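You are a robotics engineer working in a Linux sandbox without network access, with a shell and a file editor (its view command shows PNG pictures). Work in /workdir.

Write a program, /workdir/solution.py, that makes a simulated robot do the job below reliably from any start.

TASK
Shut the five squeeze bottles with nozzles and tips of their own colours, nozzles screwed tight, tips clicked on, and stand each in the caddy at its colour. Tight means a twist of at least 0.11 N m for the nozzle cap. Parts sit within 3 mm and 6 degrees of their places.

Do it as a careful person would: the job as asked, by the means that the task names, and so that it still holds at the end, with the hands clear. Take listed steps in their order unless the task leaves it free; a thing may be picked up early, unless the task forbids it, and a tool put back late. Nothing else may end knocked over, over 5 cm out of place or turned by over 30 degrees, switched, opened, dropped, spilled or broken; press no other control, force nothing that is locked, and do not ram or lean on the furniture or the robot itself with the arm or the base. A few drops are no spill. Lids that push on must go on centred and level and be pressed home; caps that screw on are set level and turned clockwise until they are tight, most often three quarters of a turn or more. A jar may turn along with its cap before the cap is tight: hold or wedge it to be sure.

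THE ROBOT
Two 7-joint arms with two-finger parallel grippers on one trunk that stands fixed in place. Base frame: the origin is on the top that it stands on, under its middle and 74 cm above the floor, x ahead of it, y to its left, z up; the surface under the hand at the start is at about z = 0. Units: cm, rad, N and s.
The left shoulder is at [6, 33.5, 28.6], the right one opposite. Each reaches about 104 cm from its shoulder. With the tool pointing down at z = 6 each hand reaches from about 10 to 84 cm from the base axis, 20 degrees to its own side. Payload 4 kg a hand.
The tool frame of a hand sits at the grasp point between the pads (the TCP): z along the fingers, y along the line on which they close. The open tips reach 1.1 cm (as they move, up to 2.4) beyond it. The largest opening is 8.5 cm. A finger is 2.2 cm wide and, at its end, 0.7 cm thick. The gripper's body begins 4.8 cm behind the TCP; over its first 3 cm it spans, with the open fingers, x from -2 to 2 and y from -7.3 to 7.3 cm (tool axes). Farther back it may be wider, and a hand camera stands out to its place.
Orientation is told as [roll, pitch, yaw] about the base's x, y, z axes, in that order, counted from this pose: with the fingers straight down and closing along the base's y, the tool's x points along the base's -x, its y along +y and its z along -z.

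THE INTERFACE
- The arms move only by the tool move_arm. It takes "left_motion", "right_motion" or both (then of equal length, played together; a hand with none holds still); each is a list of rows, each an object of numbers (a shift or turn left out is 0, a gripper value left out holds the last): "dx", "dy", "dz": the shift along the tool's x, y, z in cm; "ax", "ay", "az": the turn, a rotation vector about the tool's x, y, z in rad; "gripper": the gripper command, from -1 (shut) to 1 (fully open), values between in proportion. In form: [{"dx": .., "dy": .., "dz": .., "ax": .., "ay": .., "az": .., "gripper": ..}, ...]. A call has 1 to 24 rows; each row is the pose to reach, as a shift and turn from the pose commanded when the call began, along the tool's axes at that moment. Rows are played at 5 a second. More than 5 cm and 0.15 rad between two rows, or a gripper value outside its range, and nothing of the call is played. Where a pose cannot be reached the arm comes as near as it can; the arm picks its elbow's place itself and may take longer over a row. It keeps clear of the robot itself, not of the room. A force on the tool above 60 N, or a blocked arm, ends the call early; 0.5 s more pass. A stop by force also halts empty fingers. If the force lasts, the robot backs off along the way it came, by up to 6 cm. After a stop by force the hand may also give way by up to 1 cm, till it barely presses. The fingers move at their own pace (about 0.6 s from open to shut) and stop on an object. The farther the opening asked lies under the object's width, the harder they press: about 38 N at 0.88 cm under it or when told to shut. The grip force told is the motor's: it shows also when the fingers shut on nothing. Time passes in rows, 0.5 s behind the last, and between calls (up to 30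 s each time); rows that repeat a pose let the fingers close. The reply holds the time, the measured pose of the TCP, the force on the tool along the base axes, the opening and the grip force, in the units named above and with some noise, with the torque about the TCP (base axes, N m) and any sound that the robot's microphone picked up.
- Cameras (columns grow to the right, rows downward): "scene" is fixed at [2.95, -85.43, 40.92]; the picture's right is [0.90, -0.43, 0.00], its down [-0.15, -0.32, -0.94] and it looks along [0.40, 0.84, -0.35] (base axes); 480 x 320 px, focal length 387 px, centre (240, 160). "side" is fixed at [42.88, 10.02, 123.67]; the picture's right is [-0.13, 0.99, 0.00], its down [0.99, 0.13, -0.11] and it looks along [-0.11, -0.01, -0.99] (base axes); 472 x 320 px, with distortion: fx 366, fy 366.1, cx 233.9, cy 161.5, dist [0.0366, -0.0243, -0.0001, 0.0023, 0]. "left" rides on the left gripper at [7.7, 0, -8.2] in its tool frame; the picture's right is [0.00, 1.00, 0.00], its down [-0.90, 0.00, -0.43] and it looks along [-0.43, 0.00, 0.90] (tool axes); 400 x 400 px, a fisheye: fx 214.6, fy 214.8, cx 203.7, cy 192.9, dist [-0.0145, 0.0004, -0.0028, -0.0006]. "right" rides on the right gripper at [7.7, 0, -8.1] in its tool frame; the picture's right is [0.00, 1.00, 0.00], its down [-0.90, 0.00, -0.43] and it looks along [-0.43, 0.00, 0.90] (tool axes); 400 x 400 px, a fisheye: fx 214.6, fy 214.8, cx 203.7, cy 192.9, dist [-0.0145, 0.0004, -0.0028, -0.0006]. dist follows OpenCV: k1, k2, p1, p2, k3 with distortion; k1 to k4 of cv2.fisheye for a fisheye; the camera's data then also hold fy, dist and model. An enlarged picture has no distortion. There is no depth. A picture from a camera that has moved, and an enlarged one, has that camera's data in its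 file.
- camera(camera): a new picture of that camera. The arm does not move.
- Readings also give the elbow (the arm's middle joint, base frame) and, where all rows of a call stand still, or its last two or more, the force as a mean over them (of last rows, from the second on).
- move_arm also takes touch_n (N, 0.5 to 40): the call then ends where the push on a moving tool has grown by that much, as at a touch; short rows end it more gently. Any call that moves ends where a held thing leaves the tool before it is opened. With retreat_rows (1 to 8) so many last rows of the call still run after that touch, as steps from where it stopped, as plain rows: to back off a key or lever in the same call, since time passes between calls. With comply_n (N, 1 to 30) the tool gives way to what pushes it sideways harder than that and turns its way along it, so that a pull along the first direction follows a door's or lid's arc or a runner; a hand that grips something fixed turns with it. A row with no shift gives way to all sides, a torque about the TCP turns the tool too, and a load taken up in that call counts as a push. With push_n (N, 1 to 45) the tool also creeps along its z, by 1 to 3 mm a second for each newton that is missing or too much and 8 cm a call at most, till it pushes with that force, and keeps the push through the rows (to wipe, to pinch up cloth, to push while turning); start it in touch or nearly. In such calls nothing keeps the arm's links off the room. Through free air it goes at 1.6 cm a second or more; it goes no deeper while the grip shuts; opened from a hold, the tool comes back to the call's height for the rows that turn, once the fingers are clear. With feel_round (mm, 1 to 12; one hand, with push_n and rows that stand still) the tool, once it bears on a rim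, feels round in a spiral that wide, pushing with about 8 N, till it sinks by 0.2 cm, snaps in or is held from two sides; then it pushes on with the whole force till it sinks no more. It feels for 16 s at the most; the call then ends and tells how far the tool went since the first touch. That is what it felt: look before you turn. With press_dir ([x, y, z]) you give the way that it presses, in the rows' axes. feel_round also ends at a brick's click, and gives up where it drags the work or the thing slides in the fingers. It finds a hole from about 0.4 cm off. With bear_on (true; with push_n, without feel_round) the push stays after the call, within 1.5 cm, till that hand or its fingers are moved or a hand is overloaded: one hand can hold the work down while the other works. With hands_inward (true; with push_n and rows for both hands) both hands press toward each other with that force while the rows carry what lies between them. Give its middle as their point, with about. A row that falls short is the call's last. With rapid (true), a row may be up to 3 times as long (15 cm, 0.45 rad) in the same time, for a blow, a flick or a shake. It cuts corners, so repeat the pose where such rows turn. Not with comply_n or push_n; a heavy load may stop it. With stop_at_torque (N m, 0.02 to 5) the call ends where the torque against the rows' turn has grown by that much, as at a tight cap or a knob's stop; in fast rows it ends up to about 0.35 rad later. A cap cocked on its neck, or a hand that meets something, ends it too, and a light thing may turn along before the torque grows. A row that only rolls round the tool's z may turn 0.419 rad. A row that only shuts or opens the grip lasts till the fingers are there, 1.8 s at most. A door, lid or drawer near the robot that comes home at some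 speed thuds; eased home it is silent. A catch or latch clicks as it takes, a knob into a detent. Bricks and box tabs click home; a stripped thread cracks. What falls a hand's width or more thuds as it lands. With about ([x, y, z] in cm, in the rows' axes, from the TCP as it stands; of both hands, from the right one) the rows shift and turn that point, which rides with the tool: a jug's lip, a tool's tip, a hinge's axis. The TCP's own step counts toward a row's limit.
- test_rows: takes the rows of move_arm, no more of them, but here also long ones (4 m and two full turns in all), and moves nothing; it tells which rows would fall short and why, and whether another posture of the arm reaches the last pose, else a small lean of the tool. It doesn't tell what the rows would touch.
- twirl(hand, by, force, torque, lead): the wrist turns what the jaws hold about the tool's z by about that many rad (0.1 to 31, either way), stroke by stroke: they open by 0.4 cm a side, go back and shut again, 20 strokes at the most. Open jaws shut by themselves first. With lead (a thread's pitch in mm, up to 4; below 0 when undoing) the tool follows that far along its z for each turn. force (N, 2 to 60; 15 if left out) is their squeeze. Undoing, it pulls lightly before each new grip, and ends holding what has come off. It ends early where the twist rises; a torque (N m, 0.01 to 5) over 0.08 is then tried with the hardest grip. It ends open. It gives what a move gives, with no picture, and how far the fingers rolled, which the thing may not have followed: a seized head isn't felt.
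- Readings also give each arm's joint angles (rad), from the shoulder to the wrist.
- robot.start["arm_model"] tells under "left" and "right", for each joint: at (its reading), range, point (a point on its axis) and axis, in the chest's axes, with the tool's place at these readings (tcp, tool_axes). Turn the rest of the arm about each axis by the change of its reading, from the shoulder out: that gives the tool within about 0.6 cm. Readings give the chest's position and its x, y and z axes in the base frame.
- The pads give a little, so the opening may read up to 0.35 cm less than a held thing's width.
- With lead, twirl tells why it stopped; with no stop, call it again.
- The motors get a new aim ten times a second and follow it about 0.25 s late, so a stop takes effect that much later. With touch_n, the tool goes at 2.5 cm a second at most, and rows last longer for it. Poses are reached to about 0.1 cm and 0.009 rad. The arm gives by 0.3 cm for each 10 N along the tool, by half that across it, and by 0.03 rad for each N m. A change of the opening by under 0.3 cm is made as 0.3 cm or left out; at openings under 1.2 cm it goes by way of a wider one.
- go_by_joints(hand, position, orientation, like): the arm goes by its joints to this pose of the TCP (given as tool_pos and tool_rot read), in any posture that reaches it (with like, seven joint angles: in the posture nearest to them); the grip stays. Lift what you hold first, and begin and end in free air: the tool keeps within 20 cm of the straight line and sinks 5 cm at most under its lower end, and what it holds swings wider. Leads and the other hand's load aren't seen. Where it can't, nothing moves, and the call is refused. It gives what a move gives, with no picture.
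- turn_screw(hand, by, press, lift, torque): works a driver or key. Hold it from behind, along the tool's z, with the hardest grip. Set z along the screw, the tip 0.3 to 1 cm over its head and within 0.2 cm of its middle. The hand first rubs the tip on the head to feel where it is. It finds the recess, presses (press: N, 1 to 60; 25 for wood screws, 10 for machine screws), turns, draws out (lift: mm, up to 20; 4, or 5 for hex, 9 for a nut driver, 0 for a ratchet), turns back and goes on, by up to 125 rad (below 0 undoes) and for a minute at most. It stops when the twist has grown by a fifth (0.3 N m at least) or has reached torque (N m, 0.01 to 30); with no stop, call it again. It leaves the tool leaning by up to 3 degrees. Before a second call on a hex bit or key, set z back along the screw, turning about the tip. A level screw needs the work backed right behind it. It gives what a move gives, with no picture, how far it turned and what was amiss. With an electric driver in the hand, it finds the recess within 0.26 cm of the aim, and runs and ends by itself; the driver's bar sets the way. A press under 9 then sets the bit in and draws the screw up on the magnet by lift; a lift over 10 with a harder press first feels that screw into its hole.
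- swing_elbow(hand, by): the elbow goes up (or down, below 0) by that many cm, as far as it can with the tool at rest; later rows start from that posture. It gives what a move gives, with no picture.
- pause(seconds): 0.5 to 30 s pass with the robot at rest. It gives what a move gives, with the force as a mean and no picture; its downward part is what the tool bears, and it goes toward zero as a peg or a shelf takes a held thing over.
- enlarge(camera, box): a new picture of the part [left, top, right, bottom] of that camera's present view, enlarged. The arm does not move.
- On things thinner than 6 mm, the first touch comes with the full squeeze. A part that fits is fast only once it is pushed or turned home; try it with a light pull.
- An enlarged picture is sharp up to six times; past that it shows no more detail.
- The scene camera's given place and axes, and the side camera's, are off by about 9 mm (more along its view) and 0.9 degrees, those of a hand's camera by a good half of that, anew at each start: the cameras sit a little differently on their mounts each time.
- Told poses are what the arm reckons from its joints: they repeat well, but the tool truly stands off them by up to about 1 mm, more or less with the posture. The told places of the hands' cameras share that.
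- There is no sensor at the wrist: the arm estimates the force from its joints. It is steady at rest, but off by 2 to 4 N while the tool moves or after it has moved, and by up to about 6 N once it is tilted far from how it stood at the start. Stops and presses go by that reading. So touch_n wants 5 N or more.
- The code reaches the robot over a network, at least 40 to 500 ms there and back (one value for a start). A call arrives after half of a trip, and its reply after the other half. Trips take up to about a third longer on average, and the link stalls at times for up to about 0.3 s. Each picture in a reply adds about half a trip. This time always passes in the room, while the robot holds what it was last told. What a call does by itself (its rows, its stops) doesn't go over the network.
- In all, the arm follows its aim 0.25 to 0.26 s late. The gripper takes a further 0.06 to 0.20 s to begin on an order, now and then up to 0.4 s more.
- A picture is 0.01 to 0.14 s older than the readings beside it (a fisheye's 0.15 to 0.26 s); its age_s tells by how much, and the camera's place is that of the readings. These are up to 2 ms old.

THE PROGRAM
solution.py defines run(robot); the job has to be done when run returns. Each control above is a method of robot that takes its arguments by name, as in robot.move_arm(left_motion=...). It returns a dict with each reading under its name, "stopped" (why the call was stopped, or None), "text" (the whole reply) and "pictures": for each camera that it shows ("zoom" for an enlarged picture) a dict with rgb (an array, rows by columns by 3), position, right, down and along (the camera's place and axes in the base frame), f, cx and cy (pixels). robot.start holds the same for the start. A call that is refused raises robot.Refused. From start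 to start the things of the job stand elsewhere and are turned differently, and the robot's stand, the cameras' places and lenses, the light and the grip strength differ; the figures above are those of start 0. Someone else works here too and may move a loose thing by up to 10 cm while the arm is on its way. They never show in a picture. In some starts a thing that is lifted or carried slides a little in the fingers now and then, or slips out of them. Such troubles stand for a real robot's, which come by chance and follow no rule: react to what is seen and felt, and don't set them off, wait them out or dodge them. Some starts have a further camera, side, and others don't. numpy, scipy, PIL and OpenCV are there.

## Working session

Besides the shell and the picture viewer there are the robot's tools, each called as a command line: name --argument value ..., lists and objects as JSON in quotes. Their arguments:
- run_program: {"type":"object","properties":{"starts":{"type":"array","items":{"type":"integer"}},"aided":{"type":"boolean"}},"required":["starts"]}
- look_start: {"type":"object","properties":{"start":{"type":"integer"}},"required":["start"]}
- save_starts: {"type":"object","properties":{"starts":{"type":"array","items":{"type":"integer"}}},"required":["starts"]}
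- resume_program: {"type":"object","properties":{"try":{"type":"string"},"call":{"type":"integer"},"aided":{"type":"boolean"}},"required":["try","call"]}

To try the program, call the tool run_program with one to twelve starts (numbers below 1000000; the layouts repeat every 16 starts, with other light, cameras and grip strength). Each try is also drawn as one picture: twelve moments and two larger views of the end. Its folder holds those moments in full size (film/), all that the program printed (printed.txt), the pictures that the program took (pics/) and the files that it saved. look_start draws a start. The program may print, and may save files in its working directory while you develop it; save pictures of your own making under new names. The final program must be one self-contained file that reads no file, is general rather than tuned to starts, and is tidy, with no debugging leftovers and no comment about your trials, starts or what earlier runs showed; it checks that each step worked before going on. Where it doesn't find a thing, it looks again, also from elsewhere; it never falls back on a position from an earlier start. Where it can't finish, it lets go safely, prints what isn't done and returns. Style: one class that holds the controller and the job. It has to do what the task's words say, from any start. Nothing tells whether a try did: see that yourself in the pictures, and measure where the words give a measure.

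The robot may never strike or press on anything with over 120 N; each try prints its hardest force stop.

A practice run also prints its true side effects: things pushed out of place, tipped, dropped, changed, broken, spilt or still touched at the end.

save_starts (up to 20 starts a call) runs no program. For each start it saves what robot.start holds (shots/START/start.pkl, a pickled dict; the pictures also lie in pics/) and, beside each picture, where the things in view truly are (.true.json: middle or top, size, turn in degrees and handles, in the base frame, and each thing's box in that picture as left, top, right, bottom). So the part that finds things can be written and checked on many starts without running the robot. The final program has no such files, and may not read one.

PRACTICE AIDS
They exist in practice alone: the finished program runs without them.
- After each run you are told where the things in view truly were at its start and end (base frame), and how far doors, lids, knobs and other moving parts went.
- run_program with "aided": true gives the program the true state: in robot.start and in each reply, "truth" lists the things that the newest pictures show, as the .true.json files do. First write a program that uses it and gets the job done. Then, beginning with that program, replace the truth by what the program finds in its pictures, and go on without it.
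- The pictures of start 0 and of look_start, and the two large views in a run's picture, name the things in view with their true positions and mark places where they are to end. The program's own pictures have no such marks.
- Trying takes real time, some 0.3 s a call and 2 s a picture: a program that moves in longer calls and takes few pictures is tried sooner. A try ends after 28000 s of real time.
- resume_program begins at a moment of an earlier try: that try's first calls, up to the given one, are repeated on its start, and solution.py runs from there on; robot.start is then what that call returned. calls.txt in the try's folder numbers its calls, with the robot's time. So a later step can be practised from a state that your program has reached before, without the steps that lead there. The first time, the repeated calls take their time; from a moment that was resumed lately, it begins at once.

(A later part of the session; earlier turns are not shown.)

```bash
cd /workdir && cat src/50_job.py
```

```text
    # ------------------------------------------------------------------ work on the bottle in the left hand

    def plan_beside_left(self, held, point, up, offsets, opening, wound_back=False):
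        """Poses of the right hand that put its load at the point, shifted by each offset, clear of the holding left hand.

        A wrist that is wound back has room for a long clockwise turn.
        """
        holding = self.joints('left') if self.left_is_ready() else self.postures('left', [HOLD_POSE])[0][0]
        options = []
        for spin in np.arange(24) * np.pi / 12:
            pose = self.placing(held, point, up, spin)
            poses = [shifted(pose, offset * up) for offset in offsets]
            joints, costs = self.postures('right', poses)
            if len(joints) and self.hand_room(np.array(poses), opening).min() > 1:
                camera = unit((carried(pose, LENS[None])[0] - point) * [1, 1, 0])
                cost = costs[0] + 1.5 * (camera @ HOLD_POSE[:3, 2]) ** 2 + 3 * wound_back * max(0, 2.1 - joints[0, 6])
                options.append((cost, spin, poses))
        theirs = cKDTree(carried(self.forward('left', holding)[0], np.concatenate(hand_points(5.5))))
        for _, _, poses in sorted(options, key=lambda option: option[:2]):
            if theirs.query(carried(np.array(poses), np.concatenate(hand_points(opening))).reshape(-1, 3))[0].min() > .65:
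                return poses
        return None

    def left_is_ready(self):
        return np.linalg.norm(self.error_to('left', HOLD_POSE)[0]) < 3

    def present_bottle(self):
        if not self.left_is_ready():
            self.travel('left', [HOLD_POSE], together=True)

    def expected_bottle(self):
        return self.load('left') if self.left_is_ready() else moved(self.held['left'], HOLD_POSE)

    def look_with_both(self, point, radius):
        return [self.close_view(hand, point, radius) for hand in HANDS]

    def fit_to_both(self, things, views, leeways, camera_leeway=.12):
        """A held bottle and a part, if any, as both cameras show them; the larger the leeway, the more the right one counts."""
        fitted, share = self.track(things, views, leeways, camera_leeway, slides=(1.2, 2.2))
        if share < .35:
            raise Setback(f'the {things[0].colour} bottle does not look as it should')
        return fitted

    def sits_on(self, bottle, state):
        """Whether the left camera shows that part on the bottle in its hand."""
        kind, height = state
        part = thing_of(kind, bottle.colour, bottle.base + height * bottle.axis, bottle.axis)
        (seen,), share = self.track([part], [self.close_view('left', bottle.base + 11.5 * bottle.axis, 6)], [(.15, .15, .02)])
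        return share > .45 and np.linalg.norm(seen.base - part.base) < 1

    def look_at_work(self):
        """Looks at the bottle in the left hand; gives the part that the right hand holds over it, or else its topmost part.

        The pads keep the bottle's middle in place, but it may turn between them.
        """
        bottle, part = self.load('left'), self.held['right'] and self.load('right')
        mounted, leeways = bottle.mounted, [(.04, .2, .015), (.2, .2, .03)]
        views = self.look_with_both(bottle.base + 11.5 * bottle.axis, 6)
        if part:
            bottle, part = self.fit_to_both([bottle, part], views, leeways)
        else:
            bottle, = self.fit_to_both([bottle], views, [(.04, .2, .04)])
            if mounted:
                bottle, part = self.fit_to_both(taken_apart(bottle), views, leeways)
        if mounted and not self.held['right']:
            height, aside = off_axis(part.base, bottle)
            if not self.sits_on(bottle, mounted[-1]) or np.linalg.norm(aside) > .6 or abs(height - mounted[-1][1]) > 1.2:
                if mounted[-1] in (LOOSE_NOZZLE, LOOSE_TIP):
                    self.part_fell_off(self.held['left'], WORK_FOOT)
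                raise Setback(f'the {part.colour} {part.kind} is not on the bottle')
        bottle.mounted = mounted
        self.take_hold('left', bottle)
        return part

    def lay_out_parts(self, colour):
        """While both hands are free, finds the parts of that colour and brings them within the right hand's reach."""
        for key in [key for key in (('nozzle', colour), ('tip', colour)) if key in self.things]:
            with contextlib.suppress(OutOfReach):
                if key in self.lost:
                    self.search(key)
                if self.grasp_cost(['right'], key, self.things) > 7:
                    self.rearrange(['right'], key, anyhow)

    def hold_up_lying(self, colour):
        """The left hand picks the bottle up by its waist and holds it upright."""
        def by_waist(hand, held):
            bottle = moved(held, HOLD_POSE)
            return bottle.axis[2] > .995 and np.linalg.norm(bottle.base - WORK_FOOT) < .5

        if self.fetch(['left'], ('bottle', colour), by_waist):
            self.travel('left', [HOLD_POSE])
            self.at_work = True
            self.check_load('left')

    def hold_up_standing(self, colour):
        """The right hand fetches the bottle and hands it to the left one."""
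        def handover(hand, held):
            return -.75 > held.axis[2] and self.plan_beside_left(held, WORK_FOOT, UP, (0, 8), 5.6)

        if not self.fetch(['right'], ('bottle', colour), handover):
            return
        poses = self.plan_beside_left(self.held['right'], WORK_FOOT, UP, (0, 8), 5.6)
        if not poses:
            raise Setback('the bottle cannot be handed over')
        self.travel('right', poses)
        self.travel('left', [backed(HOLD_POSE, 7), HOLD_POSE], together=True)
        self.grip('left', 7)
        for back in (4, 0):
            bottle = self.load('right')
            bottle, = self.fit_to_both([bottle], self.look_with_both(middle(bottle) + bottle.axis, 9), [(.1, .1, .015)], .04)
            self.take_hold('right', bottle)
            if angle_between(bottle.axis, UP) > .05 or np.linalg.norm(bottle.base - WORK_FOOT) > .15:
                self.go('right', self.aligned('right', WORK_FOOT, UP), .1)
            self.go('left', backed(HOLD_POSE, back), .1)
        if not self.close_on('left', 2 * RADIUS['bottle']):
            raise Setback('the left hand did not get the bottle')
        self.take_hold('left', self.load('right'))
        self.held['right'], self.at_work = None, True
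        self.grip('right', self.opening('right') + 1.5)
        self.go('right', backed(self.tool('right'), 8))
        self.look_at_work()

    def aligned(self, hand, point, up):
        """The nearest tool pose that has the load's base at the point and its axis along up."""
        load = self.load(hand)
        rotation = turn_between(load.axis, up)
        return pose_of(point - rotation @ load.base, rotation) @ self.tool(hand)

    def mount(self, state, colour):
        """Sets a nozzle on the bottle's neck, or a tip on the nozzle's spout, and lets go."""
        kind, seat = state
        mouth = LENGTH['bottle'] if kind == 'nozzle' else TIGHT_NOZZLE[1] + LENGTH['nozzle']
        opening = 2 * RADIUS[kind] + 1.4

        def plan(held):
            bottle = self.expected_bottle()
            if held.axis[2] > .15 or abs(held.axis[1]) > .3:
                return None
            return self.plan_beside_left(held, bottle.base + seat * bottle.axis, bottle.axis, (11, mouth - seat + 1.5, 0), opening)

        if (kind, colour) in self.lost and self.sits_on(self.load('left'), state):
            self.lost.remove((kind, colour))
            del self.things[kind, colour]
            return self.held['left'].mounted.append(state)
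        if not self.fetch(['right'], (kind, colour), lambda hand, held: plan(held)):
            return
        poses = plan(self.held['right'])
        if not poses:
            raise Setback(f'the {kind} cannot be set on with this grasp')
        self.travel('right', poses, together=True)
        self.present_bottle()
        self.go('right', poses[1])
        for play in (.08, 0., .3):
            self.line_up(mouth, play)
            bottle, self.snapped = self.load('left'), False
            if self.feel('right', self.aligned('right', bottle.base + (seat - .25) * bottle.axis, bottle.axis), .1) < .62 * (mouth - seat):
                break
            self.go('right', shifted(self.tool('right'), 1.5 * bottle.axis))
        else:
            raise Setback(f'the {colour} {kind} does not go on')
        self.held['right'] = None
        self.held['left'].mounted.append(CLICKED_TIP if self.snapped and kind == 'tip' else state)
        self.grip('right', opening)
        self.go('right', shifted(self.tool('right'), 6 * bottle.axis))

    def line_up(self, mouth, play):
        """Brings the part in the right hand just over the mouth at that height on the bottle.

        Shadows blur the part's sides, so it counts as lying off the middle of the pads by that play at the most.
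        """
        for _ in range(4):
            self.take_hold('right', self.look_at_work())
            self.held['right'] = between_pads(self.held['right'], play)
            bottle, part = self.load('left'), self.load('right')
            along, aside = off_axis(part.base, bottle)
            if np.linalg.norm(aside) < .12 and along < mouth + 1 and angle_between(part.axis, bottle.axis) < .06:
                break
            self.go('right', self.aligned('right', bottle.base + (mouth + .55) * bottle.axis, bottle.axis), .06)

    def grasp_top(self, by_nozzle, wound_back=False):
        """The right hand takes hold of the bottle in the left one from above, by its nozzle or by its body."""
        def grasp(bottle, azimuth=0.):
            return self.from_top(thing_of('bottle', bottle.colour, bottle.base, bottle.axis,
                                          [TIGHT_NOZZLE] if by_nozzle else bottle.mounted), azimuth)

        bottle = self.expected_bottle()
        pose, width = grasp(bottle)
        poses = self.plan_beside_left(moved(bottle, np.linalg.inv(pose)), bottle.base, bottle.axis, (11, 6, 0), width + 1.8, wound_back)
        if not poses:
            raise Setback('the right hand cannot reach the top of the bottle')
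        self.travel('right', poses, together=True)
        self.present_bottle()
        self.grip('right', width + 1.8)
        self.go('right', poses[1])
        self.look_at_work()
        pose = grasp(self.load('left'), azimuth_of(self.tool('right')[:3, 0]))[0]
        self.go('right', backed(pose, 5), .08)
        if self.feel('right', pose, .4) > .3 or not self.close_on('right', width):
            raise Setback('the right hand did not get hold of the top of the bottle')

    def turn_nozzle(self, angle, rows, sink=0., **options):
        """Turns the right hand clockwise and follows the thread; tells why it was stopped, if it was."""
        motion = [{'az': turned, 'dz': sink + turned * THREAD_PITCH / (2 * np.pi)} for turned in np.linspace(0, angle, rows).tolist()]
        return self.call('move_arm', right_motion=motion, **options)['stopped']

    def twist(self):
        """The clockwise twist on the nozzle as both arms reckon it, apart from a constant error."""
        return (self.reading['right_moment'][2] - self.reading['left_moment'][2]) / 2

    def turn_stroke(self):
        """Turns the nozzle by one stroke; tells how far the hand turned, and whether the nozzle stood firm against it.

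        The wrist eases off after a stop, so a short last turn draws the nozzle up again.
        """
        self.grasp_top(by_nozzle=True, wound_back=True)
        start, firm = azimuth_of(self.tool('right')[:3, 0]), False
        if self.turn_nozzle(STROKE, 24, sink=.15, stop_at_torque=TIGHTENING_TORQUE):
            eased = self.twist()
            self.turn_nozzle(.25, 6)
            firm = self.twist() - eased > .2
        angle = (start - azimuth_of(self.tool('right')[:3, 0]) + .5) % (2 * np.pi) - .5
        self.grip('right', 2 * RADIUS['nozzle'] + 1.8)
        self.go('right', backed(self.tool('right'), 6))
        return angle, firm

    def screw_on(self):
        """Turns the nozzle until it is felt to be tight and seen to be down the thread.

        The arms reckon the twist only roughly, so a firm stop short of the thread's length counts only if it comes again.
        """
        turned, firm_stops = 0., 0
        for _ in range(8):
            angle, firm = self.turn_stroke()
            turned, firm_stops = turned + angle, firm_stops + 1 if firm else 0
            if firm_stops > 1 or turned > THREAD_ANGLE + 2 * STROKE * (not firm):
                self.held['left'].mounted = [TIGHT_NOZZLE]
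                nozzle, bottle = self.look_at_work(), self.load('left')
                if off_axis(nozzle.base, bottle)[0] < TIGHT_NOZZLE[1] + .05 and angle_between(nozzle.axis, bottle.axis) < .08:
                    return self.go('right', backed(self.tool('right'), 7))
                self.held['left'].mounted = [LOOSE_NOZZLE]
        raise Setback('the nozzle is not tight yet')

    def set_aside(self):
        """The right hand takes the bottle from the left one and stands it on the table."""
        self.grasp_top(by_nozzle=TIGHT_NOZZLE in self.held['left'].mounted)
        self.take_hold('right', self.load('left'))
        self.held['left'], self.at_work = None, False
        self.grip('left', 7)
        self.go('left', backed(self.tool('left'), 7))
        self.put_down('right')

    # ------------------------------------------------------------------ work on the table

    def press_tip(self, colour):
        """Presses the tip with the shut fingers, harder step by step, until it clicks."""
        def straight_down(hand, held):
            return held.axis[2] < -.99

        key = 'bottle', colour
        grasp = self.approach(HANDS, key, straight_down) or self.rearrange(HANDS, key, straight_down)
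        if not grasp or LOOSE_TIP not in self.things[key].mounted:
            return
        hand, bottle = grasp.hand, self.things[key]
        contact = pose_of(bottle.base + (LOOSE_TIP[1] + LENGTH['tip'] + finger_reach(0)) * UP, grasp.pose[:3, :3])
        self.go(hand, backed(contact, 2), .08)
        self.grip(hand, 0)
        self.snapped = False
        self.feel(hand, backed(contact, -.7), .12)
        present = self.error_to(hand, contact)[0][2] > -.5
        for force in (14, 22, 30, 38, 45):
            if present and not self.snapped:
                self.call('move_arm', **{f'{hand}_motion': [{}] * 7}, push_n=force)
        self.go(hand, backed(contact, 3))
        if not present:
            self.part_fell_off(bottle, bottle.base)
        if not self.snapped:
            raise Setback(f'the {colour} tip did not click')
        bottle.mounted[-1] = CLICKED_TIP

    def plan_standing(self, hand, held, colour):
        """Poses that take the held bottle from over the caddy down into its hole; None if there are none."""
        floor = self.seat(colour)
        options = []
        for spin in np.arange(24) * np.pi / 12:
            pose = self.placing(held, floor, UP, spin)
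            poses = [shifted(pose, rise * UP) for rise in (17, 10, 4, 0)] + [backed(pose, 9)]
            room = [self.hand_room(np.array(poses + [backed(pose, 4)]), opening).min() > 0 for opening in (4.4, 5.2)]
            costs = self.postures(hand, poses)[1]
            if room[0] and len(costs):
                camera = unit((carried(pose, LENS[None])[0] - floor) * [1, 1, 0]) @ self.caddy.pose[:3, 1]
                options.append((costs[0] + abs(camera + .75) + (not room[1]), spin, poses))
        return min(options, key=lambda option: option[:2])[2] if options else None

    def seat(self, colour):
        return self.hole(self.caddy.pose, self.caddy.slots[colour]) - (CADDY_SIZE[2] - CADDY_FLOOR) * UP

    def in_caddy(self, colour):
        key = 'bottle', colour
        if key in self.lost or key not in self.things:
            return False
        bottle = self.things[key]
        return CLICKED_TIP in bottle.mounted and bottle.axis[2] > .99 and np.linalg.norm(bottle.base - self.seat(colour)) < .8

    def sight_hole(self, hand, colour):
        """Sets the caddy's place right by the rim of this colour's hole; tells whether that hole is there."""
        hole = self.hole(self.caddy.pose, self.caddy.slots[colour])
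        view = self.close_view(hand, hole, 7.5)
        origins, rays = self.rays(view, self.project(view, hole + HOLE_RADIUS * CIRCLE))
        bottles = [self.load(hand)] + [thing for key, thing in self.things.items() if key[0] == 'bottle' and key not in self.lost]
        ring = CIRCLE[np.min([ray_distance(origins, rays, b.base, b.axis, painted_pieces(b)) for b in bottles], 0) > .3]
        if len(ring) < 14:
            return False
        centre = hole
        for span, width in ((1.2, .25), (.2, .08)):
            centres = centre + np.array(list(itertools.product(*[np.linspace(-span, span, 21)] * 2, [0])))
            contrast = self.rim_contrast([view], centres, width, ring)
            centre = centres[np.argmax(contrast)]
        pose = shifted(self.caddy.pose, centre - hole)
        if contrast.max() < .15 or max(self.labels_seen([view], pose)) < .3:
            return False
        self.caddy.pose = pose
        return True

    def stand_in_caddy(self, colour):
        hand = self.fetch(HANDS, ('bottle', colour), lambda hand, held: held.axis[2] < -.6 and self.plan_standing(hand, held, colour))
        if not hand:
            return
        poses = self.plan_standing(hand, self.held[hand], colour)
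        if not poses:
            raise Setback('the hole cannot be reached with this grasp')
        self.travel(hand, poses)
        for rise in (11, 4):
            if not self.sight_hole(hand, colour):
                raise Setback(f'the {colour} hole is not where it was', self.seat(colour))
            self.check_load(hand)
            self.go(hand, self.aligned(hand, self.seat(colour) + rise * UP, UP), .06)
        target = self.aligned(hand, self.seat(colour) - .3 * UP, UP)
        if self.feel(hand, target, .2) > .6:
            self.call('move_arm', **{f'{hand}_motion': [{}] * 6}, push_n=12, feel_round=4, press_dir=(-self.tool(hand)[2, :3]).tolist())
        if self.load(hand).base[2] > CADDY_FLOOR + .4:
            self.go(hand, shifted(self.tool(hand), 8 * UP))
            raise Setback(f'the {colour} bottle does not go into its hole', self.seat(colour))
        self.release(hand, 9)

    # ------------------------------------------------------------------ the job

    def advance(self, colour):
        """Takes the next step for this colour."""
        key = 'bottle', colour
        if self.at_work:
            mounted = self.held['left'].mounted
            if self.giving_up or len(mounted) == 2:
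                self.set_aside()
            elif mounted == [LOOSE_NOZZLE]:
                self.screw_on()
            else:
                self.mount(LOOSE_TIP if mounted else LOOSE_NOZZLE, colour)
        elif key in self.lost:
            self.search(key)
        elif not stands(self.things[key]):
            self.lay_out_parts(colour)
            self.hold_up_lying(colour)
        elif CLICKED_TIP in self.things[key].mounted:
            self.stand_in_caddy(colour)
        elif LOOSE_TIP in self.things[key].mounted:
            self.press_tip(colour)
        else:
            self.lay_out_parts(colour)
            self.hold_up_standing(colour)

    def among_things(self, hand):
        """Whether the fingers are down by the table or by the other hand's load."""
        tcp, other = self.tool(hand)[:3, 3], OTHER[hand]
        return tcp[2] < 19 or bool(self.held[other] and np.linalg.norm(surface(self.load(other), 1.) - tcp, axis=1).min() < 5)

    def recover(self, setback):
        """Backs the empty hands off, takes stock, and puts down all but the bottle that is held for work."""
        for hand in HANDS:
            if not self.held[hand] and self.among_things(hand):
                self.grip(hand, min(self.opening(hand) + 1.2, FULL_OPENING))
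                self.move(hand, backed(self.tool(hand), 7))
        if setback.place is not None:
            self.take_stock(setback.place)
        for hand in ('right', 'left'):
            if self.held[hand] and not (hand == 'left' and self.at_work):
                self.put_down(hand)

    def empty_hands(self):
        """The last resort: lowers each load from where it is until it rests, and lets go."""
        for hand in HANDS:
            with contextlib.suppress(Setback):
                while self.held[hand]:
                    if self.feel(hand, shifted(self.tool(hand), -5 * UP), .25) > .5:
                        self.release(hand, 7)

    def finish(self, colour):
        """Works on one colour until it is done, or too much has gone wrong with it."""
        self.giving_up, setbacks, pending = False, 0, None
        for steps in range(50):
            try:
                if pending:
                    self.recover(pending)
                    pending = None
                if self.in_caddy(colour) or (self.giving_up and not self.at_work):
                    return
                self.advance(colour)
            except Setback as setback:
                print(f'{colour}: {setback}')
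                setbacks, pending = setbacks + 1, setback
                self.giving_up |= isinstance(setback, OutOfReach)
            self.giving_up |= setbacks > 7 or steps > 35
            if setbacks > 12:
                break
        self.empty_hands()

    def run(self):
        try:
            self.first_look()
            for _ in range(5):
                for colour in self.order():
                    self.finish(colour)
                self.take_stock(self.caddy.pose[:3, 3])
                if not self.undone():
                    break
                self.update(self.survey())
            for hand in HANDS:
                self.make_way(hand)
        except (Setback, ValueError) as trouble:
            print(f'stopped: {trouble}')
            self.empty_hands()
        undone = self.undone()
        print('not done: ' + ', '.join(undone) if undone else 'all five bottles are shut and stand in the caddy')

    def order(self):
        """The colours still to do, in a handy order.

        First come those with parts that a full caddy would hem in, then standing bottles and those near the middle.
        """
        full = self.things | {colour: thing_of('bottle', colour, self.seat(colour), UP, [TIGHT_NOZZLE, CLICKED_TIP]) for colour in COLOURS}

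        def priority(colour):
            if ('bottle', colour) in self.lost:
                return np.inf
            bottle = self.things['bottle', colour]
            hemmed_in = any(self.grasp_cost(HANDS, key, full) > 1.5 + self.grasp_cost(HANDS, key, self.things)
                            for key in self.things.keys() - self.lost if key[1] == colour)
            return np.linalg.norm(bottle.base - WORK_FOOT) + 40 * (not stands(bottle)) - 100 * hemmed_in
        return sorted(self.undone(), key=priority)

    def undone(self):
        return [colour for colour in COLOURS if not self.in_caddy(colour)]


def run(robot):
    BottleJob(robot).run()
```

```bash
cd /workdir && cat src/40_hand.py; cat runs/052_start4014/printed.txt
```

```text
    # ------------------------------------------------------------------ picking up and putting down

    @staticmethod
    def pinch(point, axes, bite, width):
        """The tool pose that has the point between its pads, a bite over their lowest corner."""
        up, reach = axes[2] * [1, 0, 1], finger_reach(width)
        line = np.array([-1.1 * np.sign(up[0]), 0, reach]) + bite * up + np.outer(np.linspace(-4, 4, 161), [up[2], 0, -up[0]])
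        on_pad = (np.abs(line[:, 0]) <= 1.1) & (line[:, 2] <= reach)
        return pose_of(point - axes @ line[on_pad].mean(0), axes)

    def from_top(self, thing, azimuth, tilt=0.):
        """The pose and width of a grasp on a standing thing; a bottle with a tight nozzle is taken by that."""
        if thing.kind != 'bottle':
            radius, height, bite = RADIUS[thing.kind], .9, .7
            if thing.axis[2] < 0:
                height = .85 if thing.kind == 'nozzle' else 1.
                bite = 1. if thing.kind == 'nozzle' else .7
        elif TIGHT_NOZZLE in thing.mounted:
            radius, height, bite = RADIUS['nozzle'], 10.7, .7
        else:
            radius, height, bite = RADIUS['bottle'], 8., .5 if thing.mounted else 1.4
        axes = turn_between(UP, thing.axis * np.sign(thing.axis[2])) @ tool_axes(azimuth, tilt)
        return self.pinch(thing.base + height * thing.axis, axes, bite, 2 * radius), 2 * radius

    def grasps(self, thing):
        """Ways to take the thing, as (pose, width, cost).

        Beside something tall, the hand can lean away round a lying thing's axis.  A part in a tight corner can also
        be taken askew, which serves to move it elsewhere.
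        """
        if stands(thing):
            for azimuth, tilt in itertools.product(np.arange(24) * np.pi / 12, (0, -22, 22, -45, 45)):
                yield *self.from_top(thing, azimuth, np.radians(tilt)), abs(tilt) / 25
            return
        radius, support, azimuth = RADIUS[thing.kind], self.support(thing), azimuth_of(thing.axis)
        holds = {'bottle': (HOLD_HEIGHT, 7, 2.5), 'nozzle': (.9, 1.3, .5), 'tip': (1.15, 1.55, .7, 1.95)}[thing.kind]
        slope = np.arcsin(thing.axis[2]) if thing.kind == 'bottle' else 0
        manners = [(1.8, 0, 0), (.3, 0, 1.5), (.8, -.26, 2), (.8, .26, 2), (.45, -.47, 3), (.45, .47, 3)]
        for (rank, hold), side, tilt, (bite, roll, cost) in itertools.product(enumerate(holds), (0, 1), range(-45, 46, 15), manners):
            point = thing.base + hold * thing.axis
            bite = min(bite, point[2] - support - .2 - (radius + 1) * abs(np.sin(roll)))
            axes = tool_axes(azimuth + side * np.pi, np.radians(tilt) - (-1) ** side * slope)
            if bite > .25:
                rolled = pose_of(point, turn(roll * thing.axis)) @ self.pinch(np.zeros(3), axes, bite, 2 * radius)
                yield rolled, 2 * radius, cost + abs(tilt) / 45 + .35 * rank + .3 * side
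        if thing.kind == 'bottle':
            return
        point, skin = thing.base + .9 * thing.axis, surface(thing, .2)
        manners = [(0, -.6), (0, .6)] + [(tilt, 0) for tilt in (0, -15, 15, -25, 25, -35, 35, -45, 45, -55, 55)]
        for skew, (tilt, aside) in itertools.product(np.arange(36) * np.pi / 18, manners):
            if abs(np.sin(skew)) > .1:
                pose = self.pinch(point + aside * heading(azimuth + skew), tool_axes(azimuth + skew, np.radians(tilt)),
                                  point[2] - support - .2, 2 * radius)
                x, y, _ = carried(np.linalg.inv(pose), skin).T
                low, high = y[np.abs(x) < 1.4].min(), y[np.abs(x) < 1.4].max()
                yield (shifted(pose, (low + high) / 2 * pose[:3, 1]), high - low,
                       2 + abs(tilt) / 45 + abs(aside) + (high - low - 2 * radius) / 2 + abs(np.sin(2 * skew)))

    def choose_grasp(self, hands, thing, suits, near=None):
        """The best grasp that is clear, within reach and suits what is to follow; None if there is none.

        Grasps that are turned like the pose near come first.
        """
        def first_cost(grasp):
            pose, _, cost = grasp
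            return cost + (0 if near is None else 3 * min(1., np.linalg.norm(pose[:3, :3] - near[:3, :3])))

        self.redraw(without=key_of(thing))
        best, verdicts = None, {}
        for grasp in sorted(self.grasps(thing), key=first_cost):
            (pose, width, _), cost = grasp, first_cost(grasp)
            if best and cost > best.cost:
                break
            path = np.array([backed(pose, by) for by in (0, 1, 2.5, 5, 8, 12)])
            gaps = list(itertools.takewhile(lambda gap: self.hand_room(path, round(width, 1) + 2 * gap).min() > 0, (0, .3, .5, .75, 1.1)))
            if len(gaps) < 2:
                continue
            poses, held = [backed(pose, 12), backed(pose, 5), pose, shifted(pose, 10 * UP)], moved(thing, np.linalg.inv(pose))
            for hand in hands:
                total = cost + 1.5 * (1.1 - gaps[-1]) + min(self.postures(hand, poses)[1], default=np.inf)
                manner = hand, *np.round(np.r_[held.axis, held.base], 1)
                if total < (best.cost if best else np.inf):
                    if manner not in verdicts:
                        verdicts[manner] = suits(hand, held)
                    if verdicts[manner]:
                        best = Record(hand=hand, pose=pose, poses=poses, width=width, cost=total,
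                                      opening=width + 2 * np.clip(gaps[-1] - .2, .3, .8))
        self.redraw()
        return best

    def approach(self, hands, key, suits):
        """Brings a hand over the thing and looks at it until the grasp is sure; None if no grasp suits."""
        for _ in range(7):
            if key in self.lost:
                self.search(key)
            thing = self.things[key]
            grasp = self.choose_grasp(hands, thing, suits)
            if not grasp:
                return None
            hand, radius = grasp.hand, {'bottle': 10, 'nozzle': 4.5, 'tip': 3.5}[thing.kind]
            centre = middle(thing) + thing.axis * 2 * bool(thing.mounted)
            self.grip(hand, grasp.opening)
            try:
                self.travel(hand, grasp.poses)
                views = [self.close_view(hand, centre, radius)]
                seen = self.examine(thing, views)
                if seen:
                    self.go(hand, grasp.poses[1])
                    views.append(self.close_view(hand, centre, radius))
                    seen = self.examine(thing, views)
            except NoWay:
                continue
            if not seen:
                self.doubt(key)
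                continue
            self.things[key] = seen
            grasp = self.choose_grasp([hand], seen, suits, near=grasp.pose)
            if grasp:
                shift, twist = self.error_to(hand, grasp.poses[1])
                if np.linalg.norm(shift) < 2.5 and np.linalg.norm(twist) < .3:
                    return grasp
            self.go(hand, backed(self.tool(hand), 7))
        self.doubt(key)
        raise Setback(f'no sure grasp on the {key[1]} {key[0]} was found')

    def pick(self, hands, key, suits):
        """Picks the thing up and tells with which hand; None if no grasp suits."""
        grasp = self.approach(hands, key, suits)
        if not grasp:
            return None
        hand, thing = grasp.hand, self.things[key]
        if abs(self.opening(hand) - grasp.opening) > .3:
            self.grip(hand, grasp.opening)
        self.go(hand, backed(grasp.pose, 4), .1)
        if self.feel(hand, grasp.pose) > .25 or not self.close_on(hand, min(grasp.width, 2 * RADIUS[thing.kind]), grasp.width):
            self.failures[hand].append(grasp.pose)
            if self.opening(hand) < .5:
                self.doubt(key)
            raise Setback(f'the {hand} hand did not get the {key[1]} {key[0]}', thing.base)
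        self.take_hold(hand, self.things.pop(key))
        self.held[hand] = between_pads(self.held[hand])
        self.redraw()
        self.lift(hand, shifted(self.tool(hand), 4 * UP + self.off_stand(self.load(hand))))
        self.check_load(hand)
        return hand

    def off_stand(self, thing):
        """The level shift that takes a thing far enough from the robot's stand for a way to begin there."""
        for centre, radius, _ in self.posts:
            offset = min((surface(thing, .5) - centre) * [1, 1, 0], key=np.linalg.norm)
            if np.linalg.norm(offset) < radius + 1:
                return unit(offset) * (radius + 1.2) - offset
        return np.zeros(3)

    def close_on(self, hand, *widths):
        """Shuts the fingers and tells whether they stop at that width, or between those widths."""
        return min(widths) - .4 < self.grip(hand, 0) < max(widths) + .2

    def check_load(self, hand):
        """Looks at how the load sits between the fingers now; it may have turned or sunk, but cannot have risen."""
        thing = self.load(hand)
        view = self.close_view(hand, middle(thing), {'bottle': 10, 'nozzle': 4, 'tip': 3}[thing.kind])
        (seen,), share = self.track([thing], [view], [(.1, .15, .03)])
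        if share > .4 and middle(seen)[2] < middle(thing)[2] + .6:
            self.take_hold(hand, seen)
            self.held[hand] = between_pads(self.held[hand])

    @staticmethod
    def placing(held, point, up, spin):
        """The tool pose that has the held thing's base at the point and its axis along up."""
        axes = frame_about(up) @ turn(spin * UP) @ frame_about(held.axis).T
        return pose_of(point - axes @ held.base, axes)

    def puttings(self, hand, held, upright, stations):
        """The ways to put a held thing down, standing or lying, at each station in turn; the easiest first.

        A small part may also be set down aslant, to tip over flat.
        """
        width = self.grip_width[hand] if self.held[hand] else 2 * RADIUS[held.kind]
        flat = unit(held.axis * held.axis[2] - UP + [1e-6, 0, 0])
        ups = [held.axis] if upright else [flat] + [unit(flat - UP)] * int(held.kind != 'bottle' and flat[2] > -.8)
        rests = [Record(axis=up, base=middle(held) + up * ((surface(held, .3) - middle(held)) @ up).min()) for up in ups]
        for place in stations:
            plans = []
            for (rank, rest), spin in itertools.product(enumerate(rests), np.arange(16) * np.pi / 8):
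                pose = self.placing(rest, place, UP, spin)
                drop = max(0, place[2] + .2 - carried(pose, hand_points(width)[0])[:, 2].min())
                poses = [shifted(pose, (drop + 6) * UP), shifted(pose, drop * UP), backed(shifted(pose, drop * UP), 9)]
                if drop < 1.5 and self.hand_room(np.array(poses + [backed(poses[1], 4)]), width + 1.8).min() > 0:
                    plans += [Record(poses=poses, cost=cost + rank, place=place, drop=drop, result=self.at_rest(moved(held, pose)))
                              for cost in self.postures(hand, poses)[1][:1]]
            yield from sorted(plans, key=lambda plan: plan.cost)[:6]

    def stations_for(self, thing, upright):
        return self.stations({'bottle': 3 if upright else 7, 'nozzle': 3.5, 'tip': 2.5}[thing.kind])

    def put_down(self, hand, upright=None, handy=bool):
        """Puts the hand's load on a free place, if possible so that it is handy there.

        Unless told, a bottle that is held from above is to stand, and all else is to lie.
        """
        held = self.held[hand]
        stays_up = held.kind == 'bottle' and held.axis[2] < -.6
        for upright in (stays_up, not stays_up) if upright is None else (upright,):
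            plans = list(self.puttings(hand, held, upright, self.stations_for(held, upright)))
            if plans:
                break
        else:
            raise Setback('there is no place to put it down')
        plans.sort(key=lambda plan: plan.cost > 3)
        plan = next((plan for plan in plans if handy(plan.result)), plans[self.random.integers(len(plans))])
        self.blocked.append(plan.place)
        self.travel(hand, plan.poses)
        self.check_load(hand)
        plan = min(self.puttings(hand, self.held[hand], upright, [plan.place]), default=plan,
                   key=lambda other: np.linalg.norm(other.poses[0] - plan.poses[0]))
        self.travel(hand, plan.poses)
        depth = .15 if plan.drop else 1.2
        if (self.feel(hand, shifted(plan.poses[1], .8 * UP), .5) > .5
                or self.feel(hand, shifted(plan.poses[1], -depth * UP), .12) > depth + .7):
            self.go(hand, plan.poses[0])
            raise Setback('the place was not free', plan.place)
        self.blocked.pop()
        self.release(hand, 9)

    def at_rest(self, thing):
        """The thing as it comes to stand or lie when it is let go just over its support."""
        rested = pointed(thing, UP * np.sign(thing.axis[2]) if stands(thing) else heading(azimuth_of(thing.axis)))
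        return moved(rested, pose_of((self.support(thing) - lowest(rested)) * UP))

    def release(self, hand, retreat):
        thing = self.let_go(hand)
        self.things[key_of(thing)] = self.at_rest(thing)
        self.redraw()
        self.grip(hand, self.opening(hand) + 1.5)
        self.go(hand, backed(self.tool(hand), retreat))

    def relocate(self, key, handy):
        """Moves a thing to a free place where it is handy, and tells whether it could; a standing bottle stays standing if it can."""
        thing = self.things[key]
        for upright in (True, False) if thing.kind == 'bottle' and stands(thing) else (False,):
            stations = self.stations_for(thing, upright)
            hand = self.pick(self.free_hands(), key, lambda hand, held: any(self.puttings(hand, between_pads(held), upright, stations)))
            if hand:
                self.put_down(hand, upright, handy)
                return True
        return False

    def grasp_cost(self, hands, key, things):
        """How hard the thing would be to take if the table held these things."""
        actual, self.things = self.things, things
        grasp = self.choose_grasp(hands, actual[key], anyhow)
        self.things = actual
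        self.redraw()
        return grasp.cost if grasp else np.inf

    def rearrange(self, hands, key, suits):
        """Moves a thing to where these hands find a grasp that suits, or else moves a neighbour that hems it in."""
        if self.relocate(key, lambda result: self.choose_grasp(hands, result, suits)):
            return
        centre = middle(self.things[key])
        neighbours = sorted(self.things.keys() - self.lost - {key},
                            key=lambda other: np.linalg.norm(surface(self.things[other], 1.)[:, :2] - centre[:2], axis=1).min())
        in_way = next((neighbour for count, neighbour in enumerate(neighbours[:7], 1) if self.grasp_cost(
            self.free_hands(), key, {other: self.things[other] for other in neighbours[count:]}) < np.inf), None)
        if not (in_way and self.relocate(in_way, lambda result: np.linalg.norm(middle(result) - centre) > 16)):
            if key[0] == 'tip':
                self.doubt(key)
            raise OutOfReach(f'the {key[1]} {key[0]} cannot be grasped')

    def fetch(self, hands, key, suits):
        """Picks the thing up and tells with which hand; where no grasp suits, only rearranges it."""
        return self.pick(hands, key, suits) or self.rearrange(hands, key, suits)
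orange: the orange bottle slipped out of the left hand
orange: the place was not free
orange: the orange bottle slipped out of the left hand
orange: the orange bottle slipped out of the right hand
orange: the orange bottle cannot be grasped
pink: the pink bottle slipped out of the left hand
purple: the purple nozzle slipped out of the right hand
orange: the orange bottle cannot be grasped
orange: the orange bottle cannot be grasped
orange: the orange bottle cannot be grasped
orange: the orange bottle cannot be grasped
not done: orange
```

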